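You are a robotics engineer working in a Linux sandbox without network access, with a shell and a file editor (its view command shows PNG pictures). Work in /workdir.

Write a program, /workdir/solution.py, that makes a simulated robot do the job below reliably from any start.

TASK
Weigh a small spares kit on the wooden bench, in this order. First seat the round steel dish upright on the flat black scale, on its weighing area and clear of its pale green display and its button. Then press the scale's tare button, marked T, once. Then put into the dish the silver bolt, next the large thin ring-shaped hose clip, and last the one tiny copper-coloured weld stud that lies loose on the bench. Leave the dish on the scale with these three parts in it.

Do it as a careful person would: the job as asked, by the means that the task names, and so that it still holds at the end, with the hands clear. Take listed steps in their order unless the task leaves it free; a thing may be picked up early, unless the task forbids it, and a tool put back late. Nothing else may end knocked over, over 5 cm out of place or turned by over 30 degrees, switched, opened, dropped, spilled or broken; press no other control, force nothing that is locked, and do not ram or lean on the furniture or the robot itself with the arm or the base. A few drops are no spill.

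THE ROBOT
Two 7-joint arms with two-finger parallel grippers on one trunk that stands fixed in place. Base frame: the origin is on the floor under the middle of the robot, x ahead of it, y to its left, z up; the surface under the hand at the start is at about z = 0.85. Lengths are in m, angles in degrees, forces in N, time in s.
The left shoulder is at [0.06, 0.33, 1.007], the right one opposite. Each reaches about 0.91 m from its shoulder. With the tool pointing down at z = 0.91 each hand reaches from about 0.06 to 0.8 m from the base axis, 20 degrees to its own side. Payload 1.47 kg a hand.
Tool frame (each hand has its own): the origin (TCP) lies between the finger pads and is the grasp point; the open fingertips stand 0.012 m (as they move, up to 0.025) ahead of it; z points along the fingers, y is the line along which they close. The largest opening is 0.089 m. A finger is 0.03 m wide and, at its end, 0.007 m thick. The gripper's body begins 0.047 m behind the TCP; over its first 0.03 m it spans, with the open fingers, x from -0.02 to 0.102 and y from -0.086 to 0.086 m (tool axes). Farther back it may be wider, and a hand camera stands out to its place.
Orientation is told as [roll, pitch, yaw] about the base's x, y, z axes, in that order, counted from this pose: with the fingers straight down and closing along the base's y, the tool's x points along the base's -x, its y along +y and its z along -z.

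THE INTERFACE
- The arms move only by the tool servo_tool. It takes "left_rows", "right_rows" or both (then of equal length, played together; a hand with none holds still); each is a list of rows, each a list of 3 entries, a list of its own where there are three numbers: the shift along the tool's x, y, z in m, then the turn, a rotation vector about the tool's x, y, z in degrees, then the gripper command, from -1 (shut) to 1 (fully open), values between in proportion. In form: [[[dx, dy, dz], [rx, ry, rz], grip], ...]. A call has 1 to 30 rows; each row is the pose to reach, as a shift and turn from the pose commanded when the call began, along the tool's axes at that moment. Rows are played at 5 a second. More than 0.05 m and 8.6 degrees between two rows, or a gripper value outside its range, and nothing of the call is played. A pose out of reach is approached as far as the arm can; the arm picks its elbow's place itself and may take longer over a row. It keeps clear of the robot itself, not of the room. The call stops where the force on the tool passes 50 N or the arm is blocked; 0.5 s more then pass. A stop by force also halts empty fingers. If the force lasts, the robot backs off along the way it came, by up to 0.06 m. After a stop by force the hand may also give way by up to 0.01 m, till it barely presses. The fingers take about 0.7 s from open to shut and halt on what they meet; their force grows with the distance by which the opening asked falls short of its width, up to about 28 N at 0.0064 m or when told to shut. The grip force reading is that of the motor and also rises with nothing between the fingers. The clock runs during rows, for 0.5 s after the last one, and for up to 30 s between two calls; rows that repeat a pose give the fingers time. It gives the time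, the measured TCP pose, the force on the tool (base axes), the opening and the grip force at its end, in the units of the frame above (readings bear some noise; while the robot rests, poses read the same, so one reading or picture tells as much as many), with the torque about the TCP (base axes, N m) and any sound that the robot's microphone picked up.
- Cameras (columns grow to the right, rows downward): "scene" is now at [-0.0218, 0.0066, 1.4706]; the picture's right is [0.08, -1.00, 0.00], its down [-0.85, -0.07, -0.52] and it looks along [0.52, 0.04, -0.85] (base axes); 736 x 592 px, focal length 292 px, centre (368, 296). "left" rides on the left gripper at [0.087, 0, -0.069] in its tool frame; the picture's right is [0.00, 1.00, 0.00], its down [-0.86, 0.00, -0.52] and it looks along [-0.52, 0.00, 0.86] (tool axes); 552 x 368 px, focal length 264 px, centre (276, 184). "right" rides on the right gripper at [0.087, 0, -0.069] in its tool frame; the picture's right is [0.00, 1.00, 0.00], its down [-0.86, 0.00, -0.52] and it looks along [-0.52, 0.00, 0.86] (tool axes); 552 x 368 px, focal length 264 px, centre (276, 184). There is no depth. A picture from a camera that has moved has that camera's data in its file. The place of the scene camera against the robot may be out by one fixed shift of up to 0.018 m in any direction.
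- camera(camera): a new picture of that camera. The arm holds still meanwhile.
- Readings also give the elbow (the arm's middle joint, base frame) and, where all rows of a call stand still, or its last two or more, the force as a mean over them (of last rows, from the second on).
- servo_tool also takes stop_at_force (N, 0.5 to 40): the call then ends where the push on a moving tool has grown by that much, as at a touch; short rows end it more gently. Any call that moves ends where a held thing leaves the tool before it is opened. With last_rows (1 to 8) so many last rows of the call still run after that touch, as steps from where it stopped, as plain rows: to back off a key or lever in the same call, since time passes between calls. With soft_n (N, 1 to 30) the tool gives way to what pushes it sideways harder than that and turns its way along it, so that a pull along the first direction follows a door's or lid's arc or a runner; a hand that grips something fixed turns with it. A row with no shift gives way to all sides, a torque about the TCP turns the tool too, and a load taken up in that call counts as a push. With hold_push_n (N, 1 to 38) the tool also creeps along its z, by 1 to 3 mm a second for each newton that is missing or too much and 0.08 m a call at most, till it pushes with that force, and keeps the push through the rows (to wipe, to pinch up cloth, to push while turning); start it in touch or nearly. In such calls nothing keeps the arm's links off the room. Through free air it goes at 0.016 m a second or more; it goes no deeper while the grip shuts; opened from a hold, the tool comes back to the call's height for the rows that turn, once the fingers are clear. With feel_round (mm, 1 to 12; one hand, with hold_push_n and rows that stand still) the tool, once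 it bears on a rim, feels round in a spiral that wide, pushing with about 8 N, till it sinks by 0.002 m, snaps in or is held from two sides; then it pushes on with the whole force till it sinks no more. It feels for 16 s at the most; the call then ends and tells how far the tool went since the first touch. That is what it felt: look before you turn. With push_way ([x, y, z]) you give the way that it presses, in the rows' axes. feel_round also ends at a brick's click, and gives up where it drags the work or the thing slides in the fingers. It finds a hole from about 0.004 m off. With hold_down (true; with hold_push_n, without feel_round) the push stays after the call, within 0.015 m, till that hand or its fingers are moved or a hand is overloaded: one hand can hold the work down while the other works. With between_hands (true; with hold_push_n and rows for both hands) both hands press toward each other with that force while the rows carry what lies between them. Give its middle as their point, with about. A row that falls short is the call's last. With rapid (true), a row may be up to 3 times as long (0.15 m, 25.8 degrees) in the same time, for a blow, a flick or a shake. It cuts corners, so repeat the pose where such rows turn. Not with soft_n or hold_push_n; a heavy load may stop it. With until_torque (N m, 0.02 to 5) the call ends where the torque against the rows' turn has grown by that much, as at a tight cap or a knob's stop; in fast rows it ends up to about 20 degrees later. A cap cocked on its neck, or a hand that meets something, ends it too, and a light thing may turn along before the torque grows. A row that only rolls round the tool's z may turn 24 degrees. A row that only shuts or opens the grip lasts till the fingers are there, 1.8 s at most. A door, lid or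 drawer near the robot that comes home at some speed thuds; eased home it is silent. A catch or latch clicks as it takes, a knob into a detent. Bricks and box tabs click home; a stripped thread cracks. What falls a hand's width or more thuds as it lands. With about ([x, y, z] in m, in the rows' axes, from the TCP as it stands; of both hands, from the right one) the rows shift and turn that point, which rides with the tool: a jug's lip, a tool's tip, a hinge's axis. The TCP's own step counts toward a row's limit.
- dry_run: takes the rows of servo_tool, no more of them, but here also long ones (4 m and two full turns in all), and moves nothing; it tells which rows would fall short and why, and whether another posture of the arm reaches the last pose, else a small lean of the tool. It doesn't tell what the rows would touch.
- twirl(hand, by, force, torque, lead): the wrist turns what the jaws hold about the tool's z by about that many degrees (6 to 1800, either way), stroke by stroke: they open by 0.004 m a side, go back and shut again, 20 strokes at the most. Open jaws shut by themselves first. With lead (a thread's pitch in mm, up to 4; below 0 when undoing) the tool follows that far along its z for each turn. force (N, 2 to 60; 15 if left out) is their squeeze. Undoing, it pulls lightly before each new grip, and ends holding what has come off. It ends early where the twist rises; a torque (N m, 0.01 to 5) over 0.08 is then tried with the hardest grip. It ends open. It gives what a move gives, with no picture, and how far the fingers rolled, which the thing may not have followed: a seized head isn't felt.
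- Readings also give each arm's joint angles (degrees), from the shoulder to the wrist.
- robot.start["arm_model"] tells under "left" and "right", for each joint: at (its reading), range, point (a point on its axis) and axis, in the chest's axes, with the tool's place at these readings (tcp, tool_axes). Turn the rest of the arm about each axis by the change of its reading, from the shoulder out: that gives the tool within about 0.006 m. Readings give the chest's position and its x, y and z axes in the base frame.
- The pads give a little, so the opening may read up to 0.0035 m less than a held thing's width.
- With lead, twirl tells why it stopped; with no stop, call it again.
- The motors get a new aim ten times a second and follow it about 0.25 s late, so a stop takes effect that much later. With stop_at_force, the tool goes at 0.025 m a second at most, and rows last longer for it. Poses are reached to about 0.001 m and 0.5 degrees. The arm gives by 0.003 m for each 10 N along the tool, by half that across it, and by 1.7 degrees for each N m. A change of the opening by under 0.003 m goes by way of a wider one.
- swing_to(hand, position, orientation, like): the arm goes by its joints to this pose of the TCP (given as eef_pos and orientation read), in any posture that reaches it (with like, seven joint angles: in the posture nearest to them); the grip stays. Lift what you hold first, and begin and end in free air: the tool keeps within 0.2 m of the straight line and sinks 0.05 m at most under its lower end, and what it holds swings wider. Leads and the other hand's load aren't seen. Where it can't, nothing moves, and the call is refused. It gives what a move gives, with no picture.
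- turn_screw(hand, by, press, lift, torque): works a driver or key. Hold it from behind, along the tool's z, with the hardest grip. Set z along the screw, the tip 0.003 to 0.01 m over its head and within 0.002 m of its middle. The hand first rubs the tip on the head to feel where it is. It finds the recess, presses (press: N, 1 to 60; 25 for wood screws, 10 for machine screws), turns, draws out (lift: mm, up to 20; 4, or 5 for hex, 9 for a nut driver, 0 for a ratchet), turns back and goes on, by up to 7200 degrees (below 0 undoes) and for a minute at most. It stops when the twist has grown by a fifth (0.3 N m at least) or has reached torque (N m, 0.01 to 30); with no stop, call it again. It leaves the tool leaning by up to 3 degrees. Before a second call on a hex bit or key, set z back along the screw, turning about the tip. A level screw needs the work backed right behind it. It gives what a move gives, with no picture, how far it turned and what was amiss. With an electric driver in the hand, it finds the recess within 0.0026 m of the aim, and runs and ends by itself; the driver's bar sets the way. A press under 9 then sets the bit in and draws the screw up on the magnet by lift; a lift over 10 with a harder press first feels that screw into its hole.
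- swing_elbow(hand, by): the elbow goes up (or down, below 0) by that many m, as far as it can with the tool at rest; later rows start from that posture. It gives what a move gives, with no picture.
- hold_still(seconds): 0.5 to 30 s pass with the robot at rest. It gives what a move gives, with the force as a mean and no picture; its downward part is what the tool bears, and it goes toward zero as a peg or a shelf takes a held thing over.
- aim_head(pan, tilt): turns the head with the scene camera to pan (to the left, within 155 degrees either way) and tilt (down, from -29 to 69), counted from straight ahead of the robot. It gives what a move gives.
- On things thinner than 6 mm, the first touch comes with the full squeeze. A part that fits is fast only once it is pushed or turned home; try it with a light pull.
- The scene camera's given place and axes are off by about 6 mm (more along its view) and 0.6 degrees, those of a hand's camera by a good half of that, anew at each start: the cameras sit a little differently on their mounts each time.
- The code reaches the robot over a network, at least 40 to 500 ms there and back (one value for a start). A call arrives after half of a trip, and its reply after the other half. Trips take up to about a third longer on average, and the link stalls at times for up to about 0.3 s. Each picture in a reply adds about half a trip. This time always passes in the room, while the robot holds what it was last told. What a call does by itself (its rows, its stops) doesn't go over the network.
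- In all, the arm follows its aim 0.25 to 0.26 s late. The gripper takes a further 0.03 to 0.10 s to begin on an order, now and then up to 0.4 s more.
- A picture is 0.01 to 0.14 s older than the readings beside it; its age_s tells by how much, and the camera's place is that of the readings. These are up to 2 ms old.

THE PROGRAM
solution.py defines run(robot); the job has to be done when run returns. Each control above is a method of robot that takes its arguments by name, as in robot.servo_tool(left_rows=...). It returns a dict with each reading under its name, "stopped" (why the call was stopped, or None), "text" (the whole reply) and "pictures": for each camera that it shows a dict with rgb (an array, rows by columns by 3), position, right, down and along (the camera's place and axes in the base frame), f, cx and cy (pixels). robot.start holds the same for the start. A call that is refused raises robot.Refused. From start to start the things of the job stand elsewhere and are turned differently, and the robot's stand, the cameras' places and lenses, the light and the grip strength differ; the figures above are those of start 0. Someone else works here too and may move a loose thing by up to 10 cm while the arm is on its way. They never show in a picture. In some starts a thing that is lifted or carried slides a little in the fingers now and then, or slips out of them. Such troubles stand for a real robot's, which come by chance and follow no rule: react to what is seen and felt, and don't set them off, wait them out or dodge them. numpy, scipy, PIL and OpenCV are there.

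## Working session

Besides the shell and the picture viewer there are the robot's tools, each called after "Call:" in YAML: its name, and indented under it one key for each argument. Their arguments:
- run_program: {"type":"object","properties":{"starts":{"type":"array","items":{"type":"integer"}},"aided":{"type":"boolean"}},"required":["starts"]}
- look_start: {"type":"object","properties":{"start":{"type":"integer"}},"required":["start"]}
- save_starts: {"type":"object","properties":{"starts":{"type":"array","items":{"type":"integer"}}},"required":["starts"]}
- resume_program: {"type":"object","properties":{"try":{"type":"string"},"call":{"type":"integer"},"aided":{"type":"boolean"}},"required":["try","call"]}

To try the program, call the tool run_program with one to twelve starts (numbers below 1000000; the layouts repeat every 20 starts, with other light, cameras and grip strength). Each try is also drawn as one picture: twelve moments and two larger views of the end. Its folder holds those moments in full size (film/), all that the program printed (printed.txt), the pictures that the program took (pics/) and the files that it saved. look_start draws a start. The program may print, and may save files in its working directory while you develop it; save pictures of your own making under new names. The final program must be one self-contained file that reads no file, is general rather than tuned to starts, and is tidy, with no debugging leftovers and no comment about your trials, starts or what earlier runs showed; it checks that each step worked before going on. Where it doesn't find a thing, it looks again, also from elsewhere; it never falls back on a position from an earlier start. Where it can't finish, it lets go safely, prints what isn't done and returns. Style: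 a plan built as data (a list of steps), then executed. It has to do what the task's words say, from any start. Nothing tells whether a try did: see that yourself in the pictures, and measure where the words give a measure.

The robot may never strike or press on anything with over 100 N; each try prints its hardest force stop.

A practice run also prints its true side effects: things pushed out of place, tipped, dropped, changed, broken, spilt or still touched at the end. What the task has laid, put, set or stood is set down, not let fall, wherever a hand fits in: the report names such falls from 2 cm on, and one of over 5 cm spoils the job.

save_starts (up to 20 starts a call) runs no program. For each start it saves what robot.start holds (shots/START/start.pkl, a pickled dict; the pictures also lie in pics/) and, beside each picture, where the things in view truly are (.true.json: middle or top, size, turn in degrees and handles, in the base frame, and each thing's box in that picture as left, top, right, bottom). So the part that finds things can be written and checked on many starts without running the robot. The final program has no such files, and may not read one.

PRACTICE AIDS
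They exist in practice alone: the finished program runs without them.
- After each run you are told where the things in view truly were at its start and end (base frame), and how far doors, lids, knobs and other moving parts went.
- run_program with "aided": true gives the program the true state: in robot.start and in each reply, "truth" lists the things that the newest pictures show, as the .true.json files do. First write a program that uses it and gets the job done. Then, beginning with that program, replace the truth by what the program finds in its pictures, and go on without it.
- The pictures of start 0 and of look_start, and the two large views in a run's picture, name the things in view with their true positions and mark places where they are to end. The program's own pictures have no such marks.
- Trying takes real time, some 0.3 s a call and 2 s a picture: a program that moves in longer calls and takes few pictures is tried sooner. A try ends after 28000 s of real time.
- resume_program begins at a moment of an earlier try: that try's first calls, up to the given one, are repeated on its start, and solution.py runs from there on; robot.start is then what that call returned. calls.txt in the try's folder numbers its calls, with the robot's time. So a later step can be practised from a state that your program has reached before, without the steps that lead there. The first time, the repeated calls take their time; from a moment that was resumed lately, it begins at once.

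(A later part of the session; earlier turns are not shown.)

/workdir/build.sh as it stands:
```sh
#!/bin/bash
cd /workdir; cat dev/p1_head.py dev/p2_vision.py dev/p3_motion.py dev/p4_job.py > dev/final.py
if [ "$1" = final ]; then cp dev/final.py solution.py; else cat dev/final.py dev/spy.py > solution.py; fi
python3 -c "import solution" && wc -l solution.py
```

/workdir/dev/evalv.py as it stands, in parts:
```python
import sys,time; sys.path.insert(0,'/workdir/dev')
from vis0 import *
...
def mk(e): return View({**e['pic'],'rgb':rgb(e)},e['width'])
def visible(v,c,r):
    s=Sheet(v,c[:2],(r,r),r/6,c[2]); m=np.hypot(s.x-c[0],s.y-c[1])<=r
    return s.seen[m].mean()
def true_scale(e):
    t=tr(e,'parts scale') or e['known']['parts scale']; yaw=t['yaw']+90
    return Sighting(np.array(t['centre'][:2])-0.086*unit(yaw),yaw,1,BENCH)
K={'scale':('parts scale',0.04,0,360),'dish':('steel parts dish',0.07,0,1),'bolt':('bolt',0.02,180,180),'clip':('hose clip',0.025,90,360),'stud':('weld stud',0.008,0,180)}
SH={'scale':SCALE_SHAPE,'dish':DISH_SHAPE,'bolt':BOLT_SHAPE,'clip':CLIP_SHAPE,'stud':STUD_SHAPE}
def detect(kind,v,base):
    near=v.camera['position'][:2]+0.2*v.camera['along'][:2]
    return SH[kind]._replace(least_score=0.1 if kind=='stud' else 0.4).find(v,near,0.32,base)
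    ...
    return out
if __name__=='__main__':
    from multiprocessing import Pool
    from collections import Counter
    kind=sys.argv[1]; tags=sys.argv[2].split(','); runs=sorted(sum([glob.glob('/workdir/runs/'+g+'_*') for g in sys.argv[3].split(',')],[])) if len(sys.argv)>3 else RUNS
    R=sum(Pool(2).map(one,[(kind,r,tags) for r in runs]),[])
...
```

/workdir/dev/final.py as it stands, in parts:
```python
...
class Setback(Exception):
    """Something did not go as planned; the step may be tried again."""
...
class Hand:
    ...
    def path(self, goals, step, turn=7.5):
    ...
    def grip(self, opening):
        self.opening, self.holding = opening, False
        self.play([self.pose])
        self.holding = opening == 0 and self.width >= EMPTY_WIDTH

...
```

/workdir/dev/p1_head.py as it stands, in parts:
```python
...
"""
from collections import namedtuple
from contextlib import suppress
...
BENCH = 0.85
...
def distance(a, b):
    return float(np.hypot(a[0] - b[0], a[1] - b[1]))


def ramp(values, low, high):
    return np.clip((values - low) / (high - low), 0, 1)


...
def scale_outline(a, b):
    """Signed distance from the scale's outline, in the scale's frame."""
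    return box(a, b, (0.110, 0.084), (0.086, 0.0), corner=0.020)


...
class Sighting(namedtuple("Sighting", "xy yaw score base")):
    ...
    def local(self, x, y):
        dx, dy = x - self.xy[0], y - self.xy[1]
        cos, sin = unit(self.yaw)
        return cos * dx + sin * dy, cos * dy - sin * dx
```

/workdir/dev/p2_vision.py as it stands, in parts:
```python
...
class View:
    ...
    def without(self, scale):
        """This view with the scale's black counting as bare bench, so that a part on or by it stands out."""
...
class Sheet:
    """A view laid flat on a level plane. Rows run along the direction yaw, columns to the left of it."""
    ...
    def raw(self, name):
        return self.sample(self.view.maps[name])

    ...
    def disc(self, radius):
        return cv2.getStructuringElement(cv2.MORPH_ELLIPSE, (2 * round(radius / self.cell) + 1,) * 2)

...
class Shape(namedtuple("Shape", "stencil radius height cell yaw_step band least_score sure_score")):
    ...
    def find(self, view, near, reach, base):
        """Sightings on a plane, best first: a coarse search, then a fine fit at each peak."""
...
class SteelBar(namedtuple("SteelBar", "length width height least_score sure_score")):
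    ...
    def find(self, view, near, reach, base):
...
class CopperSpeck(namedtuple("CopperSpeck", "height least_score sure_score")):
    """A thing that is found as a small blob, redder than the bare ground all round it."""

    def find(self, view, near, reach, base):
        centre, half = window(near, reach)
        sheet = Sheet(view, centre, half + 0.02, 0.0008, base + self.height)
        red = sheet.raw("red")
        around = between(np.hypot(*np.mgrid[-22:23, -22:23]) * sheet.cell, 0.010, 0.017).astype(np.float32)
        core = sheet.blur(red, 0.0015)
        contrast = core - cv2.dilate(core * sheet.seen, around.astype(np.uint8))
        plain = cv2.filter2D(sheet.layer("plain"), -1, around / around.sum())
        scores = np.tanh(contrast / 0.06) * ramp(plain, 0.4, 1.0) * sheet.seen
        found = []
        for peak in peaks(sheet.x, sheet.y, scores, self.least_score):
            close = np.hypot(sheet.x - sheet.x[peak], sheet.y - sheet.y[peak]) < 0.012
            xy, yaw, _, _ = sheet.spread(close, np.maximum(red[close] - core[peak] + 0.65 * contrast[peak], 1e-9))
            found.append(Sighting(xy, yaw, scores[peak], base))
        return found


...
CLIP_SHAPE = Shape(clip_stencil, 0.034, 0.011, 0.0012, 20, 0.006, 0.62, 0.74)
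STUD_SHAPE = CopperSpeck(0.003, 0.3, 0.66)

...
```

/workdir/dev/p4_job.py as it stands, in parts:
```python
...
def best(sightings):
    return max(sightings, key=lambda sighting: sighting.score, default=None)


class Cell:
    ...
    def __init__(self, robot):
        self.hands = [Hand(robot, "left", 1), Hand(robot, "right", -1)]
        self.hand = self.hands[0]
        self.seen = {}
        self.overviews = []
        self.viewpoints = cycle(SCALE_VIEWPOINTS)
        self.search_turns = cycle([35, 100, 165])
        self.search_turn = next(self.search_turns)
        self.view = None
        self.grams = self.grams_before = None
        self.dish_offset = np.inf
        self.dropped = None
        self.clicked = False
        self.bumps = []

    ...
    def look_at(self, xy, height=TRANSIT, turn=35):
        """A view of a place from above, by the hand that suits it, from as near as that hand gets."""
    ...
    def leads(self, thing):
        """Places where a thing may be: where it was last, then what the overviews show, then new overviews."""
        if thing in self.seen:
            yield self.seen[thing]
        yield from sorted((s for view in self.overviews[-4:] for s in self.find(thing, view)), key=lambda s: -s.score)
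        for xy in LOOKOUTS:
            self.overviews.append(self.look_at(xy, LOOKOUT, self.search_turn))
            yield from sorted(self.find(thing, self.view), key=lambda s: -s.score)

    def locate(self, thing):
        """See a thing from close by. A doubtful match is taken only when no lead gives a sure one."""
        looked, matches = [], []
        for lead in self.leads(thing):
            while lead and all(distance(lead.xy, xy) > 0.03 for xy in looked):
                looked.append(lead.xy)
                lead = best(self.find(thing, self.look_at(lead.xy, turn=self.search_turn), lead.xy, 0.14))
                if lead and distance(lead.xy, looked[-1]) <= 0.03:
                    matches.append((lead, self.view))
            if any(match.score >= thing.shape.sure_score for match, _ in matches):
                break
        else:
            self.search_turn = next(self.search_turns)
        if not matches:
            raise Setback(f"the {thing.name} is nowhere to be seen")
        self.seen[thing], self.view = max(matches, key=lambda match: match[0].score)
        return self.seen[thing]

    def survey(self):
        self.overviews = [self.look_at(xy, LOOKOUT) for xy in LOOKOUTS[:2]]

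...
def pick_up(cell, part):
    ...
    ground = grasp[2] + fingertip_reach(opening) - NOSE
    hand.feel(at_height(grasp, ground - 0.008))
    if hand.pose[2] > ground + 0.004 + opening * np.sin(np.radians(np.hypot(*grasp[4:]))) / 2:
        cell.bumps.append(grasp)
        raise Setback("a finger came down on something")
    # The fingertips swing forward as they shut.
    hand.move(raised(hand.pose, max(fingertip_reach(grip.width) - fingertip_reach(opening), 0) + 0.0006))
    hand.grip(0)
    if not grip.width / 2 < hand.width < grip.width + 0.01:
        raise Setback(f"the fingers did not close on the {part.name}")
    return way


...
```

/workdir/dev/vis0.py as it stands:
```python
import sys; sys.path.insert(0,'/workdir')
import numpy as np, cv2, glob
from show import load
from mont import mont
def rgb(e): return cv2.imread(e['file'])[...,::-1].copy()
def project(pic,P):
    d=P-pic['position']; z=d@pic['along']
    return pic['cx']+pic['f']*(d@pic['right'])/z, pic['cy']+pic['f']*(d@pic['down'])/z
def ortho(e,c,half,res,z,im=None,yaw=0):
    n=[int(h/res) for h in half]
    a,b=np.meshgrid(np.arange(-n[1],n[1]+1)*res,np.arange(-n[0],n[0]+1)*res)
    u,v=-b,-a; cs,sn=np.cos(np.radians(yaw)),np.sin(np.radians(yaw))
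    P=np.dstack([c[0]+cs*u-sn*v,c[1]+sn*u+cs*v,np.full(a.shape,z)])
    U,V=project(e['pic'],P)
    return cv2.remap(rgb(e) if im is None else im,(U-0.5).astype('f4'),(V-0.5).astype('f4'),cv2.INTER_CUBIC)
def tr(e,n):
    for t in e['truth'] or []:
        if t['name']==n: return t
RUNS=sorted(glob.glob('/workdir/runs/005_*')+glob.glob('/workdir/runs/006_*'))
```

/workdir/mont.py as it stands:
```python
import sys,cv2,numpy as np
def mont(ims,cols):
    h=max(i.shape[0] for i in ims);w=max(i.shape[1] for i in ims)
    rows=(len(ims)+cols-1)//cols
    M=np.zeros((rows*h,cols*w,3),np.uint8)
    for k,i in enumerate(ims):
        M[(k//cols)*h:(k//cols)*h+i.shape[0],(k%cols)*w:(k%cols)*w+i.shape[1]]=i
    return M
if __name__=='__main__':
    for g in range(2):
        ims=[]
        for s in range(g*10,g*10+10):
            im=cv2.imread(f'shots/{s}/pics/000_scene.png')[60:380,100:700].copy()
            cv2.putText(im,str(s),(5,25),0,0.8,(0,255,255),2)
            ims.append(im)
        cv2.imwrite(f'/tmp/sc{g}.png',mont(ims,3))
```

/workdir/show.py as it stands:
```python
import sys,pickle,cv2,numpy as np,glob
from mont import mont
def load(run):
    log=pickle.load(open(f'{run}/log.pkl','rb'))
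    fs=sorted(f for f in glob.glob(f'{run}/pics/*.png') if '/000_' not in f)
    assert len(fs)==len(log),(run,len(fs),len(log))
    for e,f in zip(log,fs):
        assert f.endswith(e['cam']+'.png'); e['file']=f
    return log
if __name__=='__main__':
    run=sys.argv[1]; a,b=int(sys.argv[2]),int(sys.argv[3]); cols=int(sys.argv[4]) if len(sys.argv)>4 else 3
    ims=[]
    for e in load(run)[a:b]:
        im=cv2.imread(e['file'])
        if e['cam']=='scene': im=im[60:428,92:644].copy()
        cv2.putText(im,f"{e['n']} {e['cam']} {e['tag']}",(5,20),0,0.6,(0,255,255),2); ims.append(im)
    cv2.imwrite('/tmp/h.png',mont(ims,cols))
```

View /tmp/h.png

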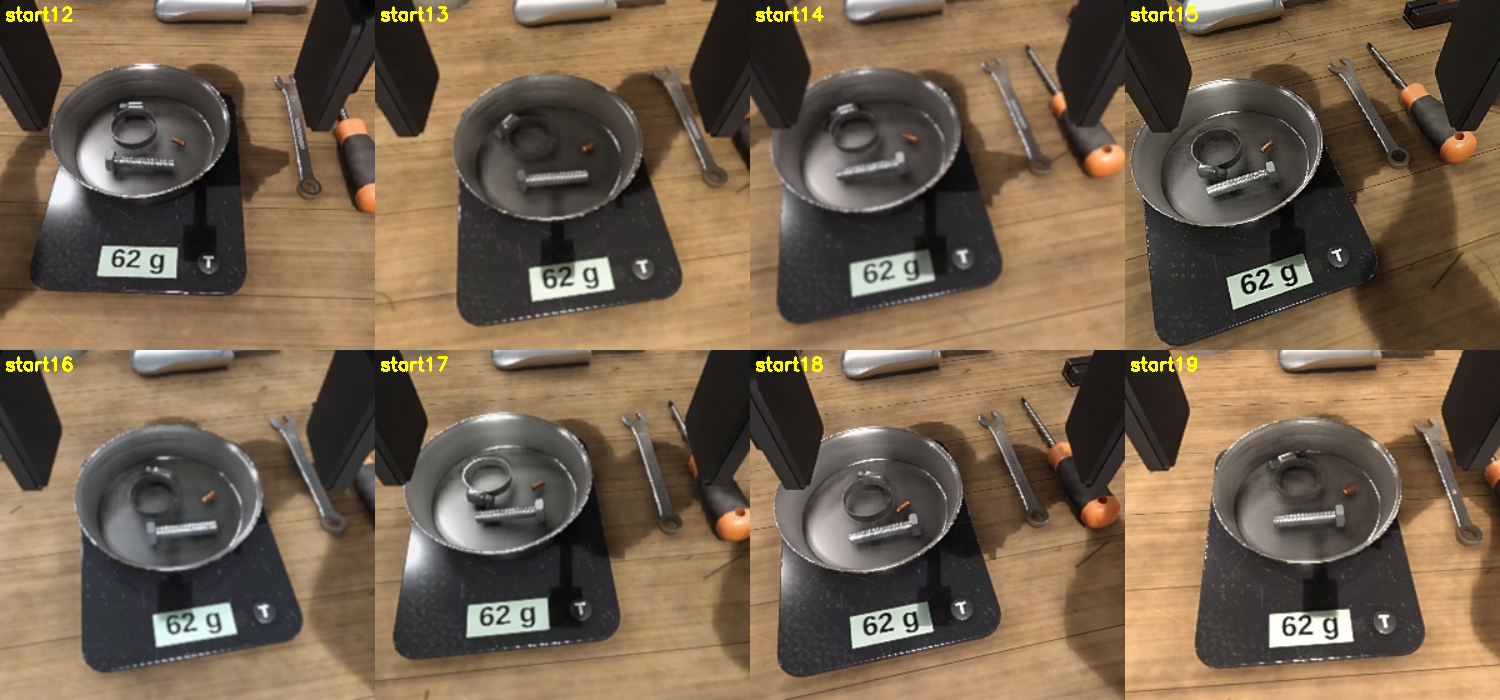

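```bash
cd /workdir && awk '/Done: put the hose/{f=1} f' runs/009_start16/out.txt | grep "find weld\|truth\|look_at" | grep -v " pic " | cut -c1-190 | sed 's/move<travel<//; s/ w 0.08.*//; s/, 0.85)/)/g' | head -90; echo; grep "find\|^[A-Za-z]" runs/009_start14/out.txt | cut -c1-200| sed 's/, 0.85)/)/g'
```

```text
     find weld stud 0.32 [([0.494, 0.232], -140, 0.33), ([0.352, 0.256], 134, 0.31)]
     find weld stud 0.32 [([0.555, 0.107], 61, 0.41), ([0.372, -0.157], 139, 0.33)]
92 197.5 left look_at:weld stud [0.5357, 0.1025, 1.0415] [0, 0, 11]
     find weld stud 0.14 [([0.558, 0.21], -142, 0.36)]
94 198.9 left look_at:weld stud [0.5384, 0.2028, 1.0407] [0, 0, 22]
     find weld stud 0.14 [([0.537, 0.341], -172, 0.38), ([0.604, 0.255], 127, 0.37)]
96 200.9 left look_at:weld stud [0.5222, 0.3295, 1.0443] [0, 0, 36]
     find weld stud 0.14 []
98 202.6 left look_at:weld stud [0.4747, 0.2231, 1.0433] [0, 0, 23]
     find weld stud 0.14 []
100 205.8 left look_at:weld stud [0.3555, -0.1487, 1.0422] [0, 0, -22]
     find weld stud 0.14 [([0.389, -0.0], -157, 0.31)]
102 207.7 left look_at:weld stud [0.3682, 0.004, 1.0422] [0, 0, -10]
     find weld stud 0.14 []
104 210.9 left look_at:weld stud [0.3315, 0.2477, 1.0413] [0, 0, 20]
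     find weld stud 0.14 [([0.463, 0.387], 78, 0.44)]
106 213.0 left look_at:weld stud [0.4486, 0.374, 1.0411] [0, 0, 43]
     find weld stud 0.14 [([0.514, 0.36], 73, 0.36)]
108 214.4 left look_at:weld stud [0.4983, 0.3476, 1.0414] [0, 0, 39]
     find weld stud 0.14 [([0.354, 0.388], 90, 0.36), ([0.498, 0.418], 70, 0.35)]
110 216.3 left look_at:weld stud [0.3421, 0.3743, 1.0444] [0, 0, 46]
     find weld stud 0.14 [([0.375, 0.453], 85, 0.37), ([0.349, 0.256], 83, 0.32)]
112 217.7 left look_at:weld stud [0.3634, 0.4356, 1.0431] [0, 0, 56]
     find weld stud 0.14 []
114 220.9 left look_at:weld stud [0.3177, 0.1794, 1.093] [0, 0, 7]
     find weld stud 0.32 [([0.352, 0.255], 94, 0.32)]
116 224.2 left look_at:weld stud [0.3217, -0.1731, 1.0932] [0, 0, -26]
     find weld stud 0.32 [([0.326, -0.343], 84, 0.91), ([0.637, -0.515], 119, 0.38)]
119 231.3 right look_at:weld stud [0.3109, -0.3306, 1.0423] [0, 0, -38]
     find weld stud 0.14 [([0.321, -0.337], 81, 0.64)]
121 234.4 right look_at:weld stud [0.6237, -0.4989, 1.041] [0, 0, -53]
     find weld stud 0.14 [([0.583, -0.524], 179, 0.64), ([0.795, -0.53], -166, 0.45), ([0.696, -0.466], 71, 0.42), ([0.502, -0.47], -178, 0.32)]
123 235.6 right look_at:weld stud [0.5721, -0.5082, 1.0418] [0, 0, -55]
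     find weld stud 0.14 [([0.584, -0.525], 172, 0.59), ([0.652, -0.536], 49, 0.38), ([0.67, -0.504], 154, 0.35), ([0.534, -0.523], -162, 0.35)]
125 237.7 right look_at:weld stud [0.4649, -0.3472, 1.0958] [0, 0, -39]
     find weld stud 0.32 [([0.586, -0.521], 160, 0.71), ([0.815, -0.569], 100, 0.37), ([0.814, -0.475], 163, 0.35)]
127 241.4 right look_at:weld stud [0.7928, -0.5505, 1.0388] [14, -19, -55]
     find weld stud 0.14 []
129 243.6 right look_at:weld stud [0.7907, -0.4597, 1.0412] [15, -19, -48]
     find weld stud 0.14 []
131 247.8 right look_at:weld stud [0.5207, -0.114, 1.0933] [0, 0, -12]
     find weld stud 0.32 [([0.73, -0.165], 46, 0.42), ([0.471, -0.228], -173, 0.32)]
133 251.0 right look_at:weld stud [0.7084, -0.158, 1.0438] [6, -8, -21]
     find weld stud 0.14 []
135 254.3 right look_at:weld stud [0.4533, -0.2209, 1.0403] [0, 0, -21]
     find weld stud 0.14 [([0.322, -0.338], 77, 0.99)]
138 259.9 left look_at:weld stud [0.5192, 0.1371, 1.0922] [0, 0, 13]
     find weld stud 0.32 []
140 263.0 left look_at:weld stud [0.4459, 0.3266, 1.0938] [0, 0, 36]
     find weld stud 0.32 [([0.458, 0.432], -163, 0.36), ([0.494, 0.474], -146, 0.31)]
142 264.7 left look_at:weld stud [0.445, 0.4182, 1.0403] [0, 0, 50]
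     find weld stud 0.14 [([0.372, 0.453], 123, 0.36), ([0.459, 0.517], -172, 0.33)]
144 266.8 left look_at:weld stud [0.48, 0.4571, 1.0434] [0, 0, 54]
     find weld stud 0.14 []
146 271.2 left look_at:weld stud [0.3404, 0.007, 1.0977] [0, 0, -12]
     find weld stud 0.32 [([0.326, -0.335], 172, 0.81), ([0.352, 0.254], 101, 0.4)]
     find weld stud 0.02 [([0.323, -0.339], 80, 0.92)]
     truth 157 weld stud [0.323, -0.341, 0.853] -> [0.321, -0.341, 0.892] -101.0 4
     truth 158 weld stud [0.321, -0.341, 0.892] -> [0.641, -0.121, 0.925] -63.0 4
     truth 159 weld stud [0.641, -0.121, 0.925] -> [0.64, -0.122, 0.885] -62.0 4
163 306.7 right look_at [0.5419, -0.0836, 1.0419] [0, 0, -9]

     find scale 0.32 [([0.438, -0.037], 1, 0.95), ([0.439, -0.067], 2, 0.65), ([0.569, 0.178], 190, 0.64)]
     find scale 0.32 [([0.437, -0.04], 0, 0.8)]
     find scale 0.14 [([0.438, -0.038], 1, 0.91), ([0.438, -0.063], 2, 0.64)]
     find scale 0.03 [([0.438, -0.039], 1, 0.9)]
     find dish 0.32 [([0.502, 0.183], 0, 0.85)]
     find dish 0.32 []
     find dish 0.14 [([0.504, 0.183], 0, 0.91)]
     find dish 0.02 [([0.501, 0.182], 0, 0.8)]
     find scale 0.03 [([0.438, -0.038], 1, 0.91)]
Done: seat the dish on the scale; the scale reads 300 g
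     find scale 0.03 [([0.439, -0.037], -1, 0.92)]
Done: press the tare button; the scale reads 0 g
     find bolt 0.32 [([0.278, 0.315], 74, 0.43), ([0.347, 0.198], 172, 0.99)]
     find bolt 0.32 [([0.648, -0.236], -177, 0.49)]
     find bolt 0.14 [([0.349, 0.198], 172, 0.95)]
     find bolt 0.02 [([0.34, 0.196], 171, 0.97)]
     find scale 0.03 [([0.438, -0.038], 1, 0.88)]
Done: put the bolt into the dish; the scale reads 42 g
     find hose clip 0.32 [([0.339, 0.09], 28, 0.79)]
     find hose clip 0.32 []
     find hose clip 0.14 [([0.337, 0.089], 30, 0.72)]
     find hose clip 0.32 [([0.338, 0.09], 28, 0.78)]
     find hose clip 0.32 [([0.34, 0.081], 38, 0.67)]
     find hose clip 0.32 [([0.507, -0.243], 5, 0.75)]
     find hose clip 0.14 [([0.506, -0.244], 5, 0.64)]
     find hose clip 0.32 []
     find hose clip 0.32 []
     find hose clip 0.32 []
     find hose clip 0.32 [([0.337, 0.09], 22, 0.8)]
     find hose clip 0.02 [([0.336, 0.088], 28, 0.95)]
     find scale 0.03 [([0.438, -0.039], 1, 0.91)]
Done: put the hose clip into the dish; the scale reads 60 g
     find weld stud 0.32 []
     find weld stud 0.32 [([0.544, 0.477], 152, 0.8), ([0.438, 0.257], 124, 0.38), ([0.524, 0.45], 109, 0.37)]
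     find weld stud 0.32 [([0.623, 0.517], 168, 0.39)]
     find weld stud 0.32 [([0.386, -0.045], 115, 0.86)]
     find weld stud 0.14 [([0.383, -0.043], 119, 0.75)]
     find weld stud 0.02 [([0.383, -0.046], 112, 0.84)]
     find scale 0.03 [([0.439, -0.038], -1, 0.92)]
Done: put the weld stud into the dish; the scale reads 62 g
Done: leave the dish on the scale; the scale reads 62 g
```

```bash
cd /workdir && grep " pic " runs/009_start16/out.txt | awk '$1==120||$1==122||$1==124||$1==136||$1==126' ; grep " pic " runs/009_start14/out.txt | sed -n 9,20p; python3 - <<'E'
from show import *
A=load('runs/009_start16'); B=load('runs/009_start14')
ims=[cv2.imread(e['file']) for e in A if e['n'] in(120,122,124,136)]+[cv2.imread(B[i]['file']) for i in (10,14)]
cv2.imwrite('/tmp/h.png',mont(ims,3))
E
```

```text
120 pic 31 right look_at<locate<pick_up:weld stud
122 pic 32 right look_at<locate<pick_up:weld stud
124 pic 33 right look_at<locate<pick_up:weld stud
126 pic 34 right look_at<leads<locate:weld stud
136 pic 39 right look_at<locate<pick_up:weld stud
33 pic 8 left look_at<locate<pick_up:bolt
38 pic 9 left look_again<pick_up<add_part:bolt
50 pic 10 left look_at<inspect_scale<_spy_insp
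52 pic 11 left look_at<locate<pick_up:hose clip
54 pic 12 left look_at<leads<locate:hose clip
56 pic 13 left look_at<leads<locate:hose clip
59 pic 14 right look_at<leads<locate:hose clip
61 pic 15 right look_at<locate<pick_up:hose clip
63 pic 16 right look_at<leads<locate:hose clip
66 pic 17 left look_at<leads<locate:hose clip
68 pic 18 left look_at<leads<locate:hose clip
70 pic 19 left look_at<leads<locate:hose clip
```

View /tmp/h.png

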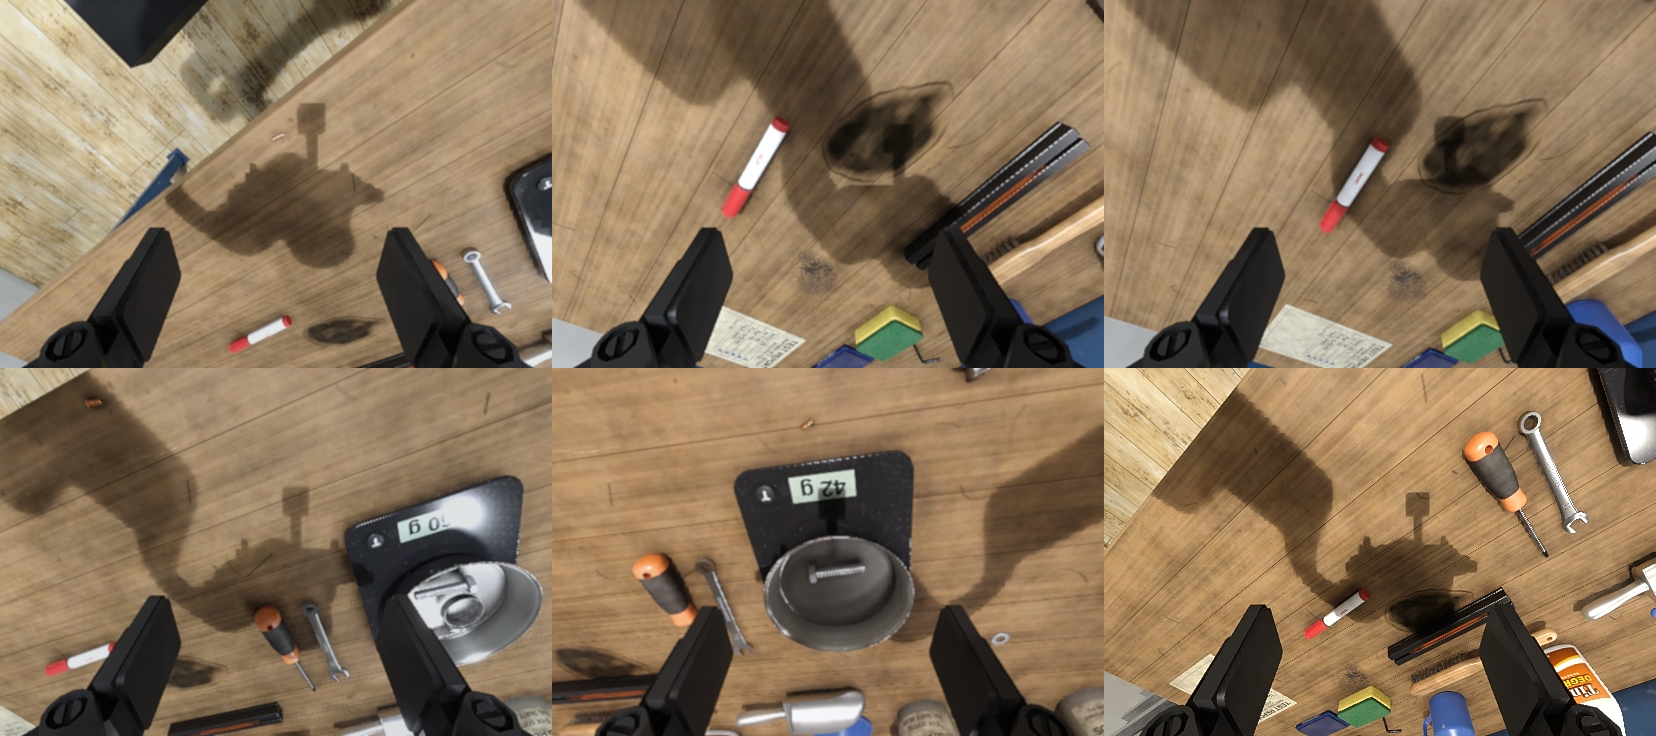

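```bash
cd /workdir && cat > dev/evalg.py <<'E'
import sys; sys.path.insert(0,'/workdir/dev')
from evalv import *
import pickle
KINDS=sys.argv[1].split(',')
def job(r):
    out=[]
    for i,e in enumerate(load(r)):
        if e['cam']=='scene' or 'held' in e['tag'] or e['tag'].startswith('add_part') or (i>30 and '008' in r): continue
        if not e['known'].get('parts scale'): continue
        sc=true_scale(e); v=mk(e).without(sc); near=v.camera['position'][:2]+0.2*v.camera['along'][:2]
        for kind in KINDS:
            t=tr(e,K[kind][0]) or e['known'].get(K[kind][0]); hit=False
            for s in SH[kind]._replace(least_score={'stud':0.2,'bolt':0.15,'clip':0.5}[kind]).find(v,near,0.32,BENCH):
                if scale_outline(*sc.local(*s.xy))<0.004: continue
                true=t is not None and distance(t['centre'],s.xy)<0.02; hit|=true
                sh=Sheet(v,s.xy,(0.002,0.002),0.0008,0.853)
                out.append(dict(kind=kind,true=true,r=r.split('/')[-1],i=i,tag=e['tag'],score=round(float(s.score),2),xy=s.xy.round(3).tolist(),off=round(distance(s.xy,near),2),h=round(e['pic']['position'][2]-BENCH,2),
                   err=distance(t['centre'],s.xy)*1000 if true else 0,red=round(float(sh.raw('red').mean()),2),grey=round(float(sh.raw('grey').mean()),2),yaw=s.yaw,tyaw=t['yaw'] if true else 0))
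            t=tr(e,K[kind][0])
            if t and not hit and t['centre'][2]<0.865 and distance(t['centre'],near)<0.25 and visible(v,np.array(t['centre']),K[kind][1])>0.95:
                out.append(dict(kind=kind,true=True,r=r.split('/')[-1],i=i,tag=e['tag'],score=0,xy=t['centre'][:2],off=round(distance(t['centre'],near),2),h=round(e['pic']['position'][2]-BENCH,2),err=0,red=0,grey=0,yaw=0,tyaw=0))
    return out
def short(x): return (x['r'].replace('_start','_'),x['i'],x['score'],[round(a,2) for a in x['xy']],x['off'])+((x['red'],x['grey']) if x['kind']=='stud' else ())
if __name__=='__main__':
    from multiprocessing import Pool
    runs=sorted(sum([glob.glob('/workdir/runs/'+g+'_*') for g in sys.argv[2].split(',')],[]))
    R=sum(Pool(2).map(job,runs),[]); pickle.dump(R,open('/tmp/g.pkl','wb'))
    for kind in KINDS:
        for name,sel in (('close',lambda x:x['off']<0.09 and x['h']>0.2),('far',lambda x:x['off']>=0.09 and x['h']>0.2),('low',lambda x:x['h']<=0.2 and x['off']<0.09)):
            T=[x for x in R if x['kind']==kind and x['true'] and sel(x)]; F=[x for x in R if x['kind']==kind and not x['true'] and sel(x)]
            print(kind,name,'true',len(T),np.percentile([x['score'] for x in T],[0,2,10,50]).round(2),'false',len(F),[sum(x['score']>=t for x in F) for t in(.3,.4,.5,.6,.7,.8)])
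            print('   worst',[short(x) for x in sorted(T,key=lambda x:x['score'])[:4]]); print('   false',[short(x) for x in sorted(F,key=lambda x:-x['score'])[:5]])
        if kind=='stud': print(np.percentile([[x['red'],x['grey']] for x in R if x['kind']==kind and x['true'] and x['score']],[0,2,50,98,100],axis=0).T)
E
time python3 dev/evalg.py stud,clip 005,006,008,009
```

```text
Still running in the background as job /tmp/bash_jobs.1000/257a17f00585 (pid 3150).
```

```bash
cat /tmp/bash_jobs.1000/257a17f00585/stdout /tmp/bash_jobs.1000/257a17f00585/stderr
```

```text
stud close true 38 [0.   0.42 0.6  0.87] false 58 [46, 17, 7, 2, 0, 0]
   worst [('006_4', 34, 0, [0.46, -0.06], 0.05, 0, 0), ('008_19', 1, 0.57, [0.35, -0.18], 0.01, 0.04, 0.1), ('009_19', 15, 0.57, [0.35, -0.18], 0.05, 0.04, 0.19), ('006_4', 47, 0.59, [0.46, -0.06], 0.05, 0.07, 0.16)]
   false [('008_19', 13, 0.63, [0.58, -0.13], 0.08, 0.16, 0.01), ('009_16', 32, 0.63, [0.58, -0.52], 0.05, 0.92, -1.29), ('009_16', 33, 0.59, [0.58, -0.53], 0.0, 0.94, -1.51), ('008_11', 24, 0.58, [0.58, -0.09], 0.07, 0.09, -0.0), ('006_5', 1, 0.53, [0.44, 0.21], 0.05, 0.06, -0.17)]
stud far true 121 [0.   0.37 0.56 0.88] false 800 [655, 359, 131, 51, 23, 10]
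   worst [('009_14', 1, 0, [0.38, -0.05], 0.14, 0, 0), ('009_16', 1, 0, [0.32, -0.34], 0.17, 0, 0), ('006_10', 4, 0.34, [0.38, 0.03], 0.16, 0.07, -0.19), ('009_18', 11, 0.41, [0.45, -0.16], 0.09, 0.03, -0.31)]
   false [('006_1', 2, 0.97, [0.61, 0.39], 0.35, 0.19, -0.12), ('006_1', 3, 0.97, [0.54, -0.34], 0.19, 0.2, -0.83), ('009_14', 4, 0.93, [0.58, 0.52], 0.34, 0.19, 0.03), ('009_16', 8, 0.9, [0.68, -0.27], 0.42, 0.2, -1.36), ('005_2', 6, 0.87, [0.72, 0.5], 0.25, 0.24, -0.12)]
stud low true 39 [0.71 0.71 0.76 0.87] false 70 [19, 2, 0, 0, 0, 0]
   worst [('006_5', 25, 0.71, [0.45, -0.22], 0.02, 0.19, -0.73), ('006_8', 24, 0.71, [0.46, 0.06], 0.05, 0.07, 0.02), ('009_12', 15, 0.71, [0.39, 0.13], 0.02, 0.12, -0.29), ('006_4', 49, 0.73, [0.46, -0.06], 0.02, 0.15, -0.9)]
   false [('009_19', 13, 0.46, [0.33, 0.26], 0.05, 0.04, -0.08), ('009_12', 5, 0.42, [0.54, 0.21], 0.05, 0.08, -0.14), ('006_6', 24, 0.38, [0.52, -0.29], 0.06, 0.04, -0.14), ('006_5', 7, 0.37, [0.48, 0.01], 0.04, 0.11, -0.12), ('006_10', 7, 0.35, [0.62, 0.0], 0.07, 0.08, 0.08)]
[[ 0.03    0.0446  0.13    0.2254  0.3   ]
 [-1.71   -1.2808 -0.51    0.2354  0.5   ]]
clip close true 28 [0.66 0.69 0.75 0.82] false 70 [70, 70, 70, 4, 0, 0]
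   worst [('006_6', 2, 0.66, [0.57, 0.04], 0.06), ('009_14', 11, 0.72, [0.34, 0.09], 0.0), ('009_13', 14, 0.74, [0.34, -0.16], 0.04), ('009_19', 1, 0.75, [0.36, -0.13], 0.05)]
   false [('009_14', 15, 0.65, [0.51, -0.24], 0.0), ('009_17', 15, 0.63, [0.35, 0.16], 0.02), ('008_19', 8, 0.61, [0.65, 0.15], 0.03), ('009_18', 8, 0.6, [0.36, 0.0], 0.03), ('006_1', 13, 0.59, [0.59, -0.22], 0.07)]
clip far true 94 [0.55 0.57 0.58 0.83] false 742 [742, 742, 742, 86, 8, 1]
   worst [('006_8', 4, 0.55, [0.39, 0.12], 0.22), ('006_5', 5, 0.57, [0.4, -0.23], 0.18), ('008_13', 11, 0.57, [0.31, -0.19], 0.14), ('008_13', 17, 0.57, [0.31, -0.19], 0.14)]
   false [('009_16', 34, 0.85, [0.6, -0.29], 0.14), ('009_14', 14, 0.75, [0.51, -0.24], 0.12), ('009_13', 18, 0.73, [0.48, -0.34], 0.21), ('008_12', 19, 0.72, [0.64, -0.18], 0.17), ('008_12', 28, 0.72, [0.64, -0.18], 0.17)]
clip low true 32 [0.61 0.7  0.83 0.88] false 80 [80, 80, 80, 3, 0, 0]
   worst [('009_13', 12, 0.61, [0.35, -0.17], 0.04), ('006_7', 12, 0.75, [0.65, -0.19], 0.08), ('006_10', 19, 0.81, [0.33, -0.18], 0.04), ('006_5', 19, 0.83, [0.4, -0.23], 0.05)]
   false [('006_1', 27, 0.61, [0.57, -0.3], 0.08), ('009_18', 5, 0.61, [0.31, 0.11], 0.04), ('006_1', 28, 0.6, [0.56, -0.3], 0.05), ('008_12', 25, 0.59, [0.35, 0.15], 0.05), ('008_12', 30, 0.59, [0.35, 0.14], 0.06)]

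real	10m2.728s
user	18m45.585s
sys	0m25.687s
```

```bash
cd /workdir && python3 - <<'E'
s=open('dev/p2_vision.py').read()
s=s.replace("scores = np.tanh(contrast / 0.06) * ramp(plain, 0.4, 1.0) * sheet.seen",
 "paint = ramp(cv2.dilate(core, sheet.disc(0.006)), 0.38, 0.55)\n        scores = np.tanh(contrast / 0.06) * ramp(plain, 0.4, 1.0) * (1 - paint) * sheet.seen")
s=s.replace('"""A thing that is found as a small blob, redder than the bare ground all round it."""','"""A thing that is found as a small blob, redder than the bare ground all round it but not as red as paint."""')
s=s.replace("STUD_SHAPE = CopperSpeck(0.003, 0.3, 0.66)","STUD_SHAPE = CopperSpeck(0.003, 0.48, 0.7)")
open('dev/p2_vision.py','w').write(s)
s=open('dev/p4_job.py').read()
i=s.index("    def locate(self, thing):"); j=s.index("    def survey(self):")
s=s[:i]+'''    def close_looks(self, thing, lead):
        """Matches at a lead, each with its view, from one side after another for as long as there is one."""
        for turn in self.search_turns:
            aim = lead.xy
            lead = best(self.find(thing, self.look_at(aim, turn=turn), aim, 0.14))
            if not lead:
                return
            if distance(lead.xy, aim) < 0.03:
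                yield lead, self.view

    def locate(self, thing):
        """See a thing from close by. A doubtful match is taken only when no lead gives a sure one."""
        followed, doubtful = [], []
        for lead in self.leads(thing):
            if all(distance(lead.xy, xy) > 0.03 for xy in followed):
                followed.append(lead.xy)
                for match, view in self.close_looks(thing, lead):
                    if match.score >= thing.shape.sure_score:
                        self.seen[thing] = match
                        return match
                    doubtful.append((match, view))
        self.search_turns.rotate(-1)
        if not doubtful:
            raise Setback(f"the {thing.name} is nowhere to be seen")
        self.seen[thing], self.view = max(doubtful, key=lambda pair: pair[0].score)
        return self.seen[thing]

'''+s[j:]
s=s.replace('''        self.search_turns = cycle([35, 100, 165])
        self.search_turn = next(self.search_turns)
''','''        self.search_turns = deque([35, 100, 165])
''').replace("LOOKOUT, self.search_turn))","LOOKOUT, self.search_turns[0]))")
s=s.replace("hand.width < grip.width + 0.01:","hand.width < grip.width + 0.012:")
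open('dev/p4_job.py','w').write(s)
s=open('dev/p1_head.py').read()
s=s.replace("from collections import namedtuple","from collections import deque, namedtuple")
open('dev/p1_head.py','w').write(s)
E
./build.sh; grep -B10 -A32 "slipped" runs/009_start17/out.txt | grep -v " pic " | cut -c1-170 | sed 's/<_spy_insp//' | head -50
```

```text
987 solution.py
     find bolt 0.02 [([0.346, 0.163], 56, 0.44, 0.85)]
66 126.8 right move<pick_up<add_part:bolt [0.3461, 0.1636, 0.9] [0, 0, -123] w 0.0337 gf 0.0 F [0.4, 0.4, 0.1] [66, 23, -8, 99, 4, 59, 1]
67 129.5 right feel<pick_up<add_part:bolt [0.3461, 0.1642, 0.8747] [0, 0, -122] w 0.0337 gf 0.0 F [1.0, -0.1, 0.8] [66, 24, -7, 100, 4, 55, 0] stopped in row 11 (right ha
68 130.3 right move<pick_up<add_part:bolt [0.3453, 0.1629, 0.8759] [0, 0, -122] w 0.0337 gf 0.1 F [-0.7, 0.4, 0.1] [66, 24, -7, 101, 4, 55, 0]
69 131.5 right grip<pick_up<add_part:bolt [0.3453, 0.1629, 0.8759] [0, 0, -122] w 0.0096 gf 27.7 F [-0.7, 0.0, -0.6] [66, 24, -7, 101, 4, 55, 0]
     truth 70 bolt [0.345, 0.162, 0.859] -> [0.341, 0.168, 0.898] 56.0 5
70 133.1 right move<add_part:bolt [0.3411, 0.169, 0.9146] [0, 0, -123] w 0.0096 gf 27.8 F [0.0, 0.4, -0.1] [66, 22, -7, 97, 3, 61, 2]
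     truth 71 bolt [0.341, 0.168, 0.898] -> [0.465, 0.129, 0.856] 88.0 119
71 135.4 right move<add_part:bolt [0.5103, 0.0984, 0.9406] [0, 0, -97] w 0.0 gf 22.4 F [1.4, -1.3, 0.3] [48, 32, -5, 78, 3, 71, -41] stopped in row 10 (right hand): the h
put the bolt into the dish: it slipped out of the fingers
72 136.6 right move<let_go<withdraw [0.508, 0.099, 0.991] [0, 0, -97] w 0.0 gf 22.5 F [0.3, -0.9, 0.0] [47, 31, -5, 71, 3, 78, -40]
73 140.3 right move<travel<look_at [0.4936, -0.0759, 1.0412] [0, 0, -6] w 0.0888 gf 0.1 F [-0.2, -0.9, 0.1] [29, 4, 2, 100, 0, 76, -144]
     find scale 0.03 [([0.494, -0.035], 0, 0.94, 0.85)]
     SCALE [ 0.4943 -0.0355] -0.2 0 g offset 0.0071 0.66
     find bolt 0.32 [([0.464, 0.141], 85, 0.47, 0.85)]
75 144.2 right move<travel<look_at:bolt [0.4905, 0.096, 1.0401] [0, 0, 9] w 0.0888 gf 0.1 F [-0.7, -0.5, 0.7] [41, 28, 6, 67, -3, 85, -142]
     find bolt 0.14 [([0.463, 0.134], 86, 0.99, 0.85)]
77 145.5 right move<travel<look_at:bolt [0.4436, 0.1309, 1.0438] [0, 0, 14] w 0.0888 gf 0.0 F [-0.2, 0.4, -0.3] [44, 26, 9, 70, -4, 84, -142]
     find bolt 0.14 [([0.463, 0.135], 85, 0.98, 0.85)]
80 151.2 right move<travel<pick_up:bolt [0.4636, 0.1346, 1.0427] [0, 0, -95] w 0.0337 gf 0.0 F [-0.2, 0.2, -0.6] [54, 30, -8, 63, 4, 86, -38]
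81 157.6 right feel<descend<pick_up:bolt [0.4619, 0.134, 0.909] [0, 0, -95] w 0.0337 gf 0.0 F [0.0, -0.7, -0.2] [54, 31, -7, 84, 4, 65, -38]
     find bolt 0.02 [([0.469, 0.13], 85, 0.45, 0.85)]
83 158.5 right move<pick_up<add_part:bolt [0.4704, 0.1324, 0.9004] [0, 0, -95] w 0.0337 gf 0.1 F [-0.3, 0.8, 0.0] [54, 32, -7, 84, 4, 64, -39]
84 161.4 right feel<pick_up<add_part:bolt [0.4697, 0.1348, 0.8747] [0, 0, -95] w 0.0337 gf 0.0 F [0.2, -0.7, 1.2] [53, 34, -6, 85, 4, 61, -39] stopped in row 12 (right ha
85 162.2 right move<pick_up<add_part:bolt [0.4697, 0.1347, 0.8756] [0, 0, -95] w 0.0337 gf 0.1 F [0.2, -0.1, 0.2] [53, 34, -6, 85, 4, 61, -39]
86 163.4 right grip<pick_up<add_part:bolt [0.4698, 0.1347, 0.8756] [0, 0, -95] w 0.0102 gf 28.0 F [-0.1, -0.1, 0.3] [53, 34, -6, 85, 4, 62, -39]
     truth 87 bolt [0.467, 0.129, 0.856] -> [0.46, 0.129, 0.895] 89.0 120
87 164.8 right move<add_part:bolt [0.4622, 0.1344, 0.9142] [0, 0, -95] w 0.0102 gf 27.8 F [-0.5, 0.6, 0.0] [54, 30, -6, 84, 4, 65, -38]
     truth 88 bolt [0.46, 0.129, 0.895] -> [0.577, -0.045, 0.93] 93.0 120
88 167.5 right move<add_part:bolt [0.5785, -0.0389, 0.9493] [0, 0, -90] w 0.0102 gf 28.3 F [-0.6, 0.1, -1.2] [36, 25, -8, 87, 3, 68, -62]
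     truth 89 bolt [0.577, -0.045, 0.93] -> [0.575, -0.046, 0.889] 93.0 120
89 171.4 right feel<add_part:bolt [0.5773, -0.0397, 0.9078] [0, 0, -90] w 0.0102 gf 28.1 F [-0.1, -0.3, 0.0] [37, 27, -10, 92, 5, 62, -63] stopped in row 17 (right hand):
90 172.2 right move<add_part:bolt [0.5773, -0.0411, 0.9087] [0, 0, -91] w 0.0102 gf 27.9 F [0.5, -0.4, -0.1] [37, 26, -10, 92, 5, 62, -63]
91 173.2 right grip<let_go<add_part:bolt [0.5775, -0.0405, 0.9086] [0, 0, -90] w 0.0205 gf 0.1 F [-0.4, 0.4, -0.4] [37, 27, -10, 91, 5, 62, -64]
92 174.4 right move<let_go<add_part:bolt [0.5781, -0.0407, 0.9587] [0, 0, -90] w 0.0205 gf 0.0 F [0.2, -0.1, -0.1] [36, 25, -9, 86, 4, 70, -63]
93 177.9 right move<travel<look_at [0.5053, -0.035, 1.0427] [0, 0, -3] w 0.0888 gf 0.0 F [-1.0, 0.2, 0.3] [30, 11, 4, 91, -1, 78, -143]
     find scale 0.03 [([0.493, -0.036], 0, 0.88, 0.85)]
```

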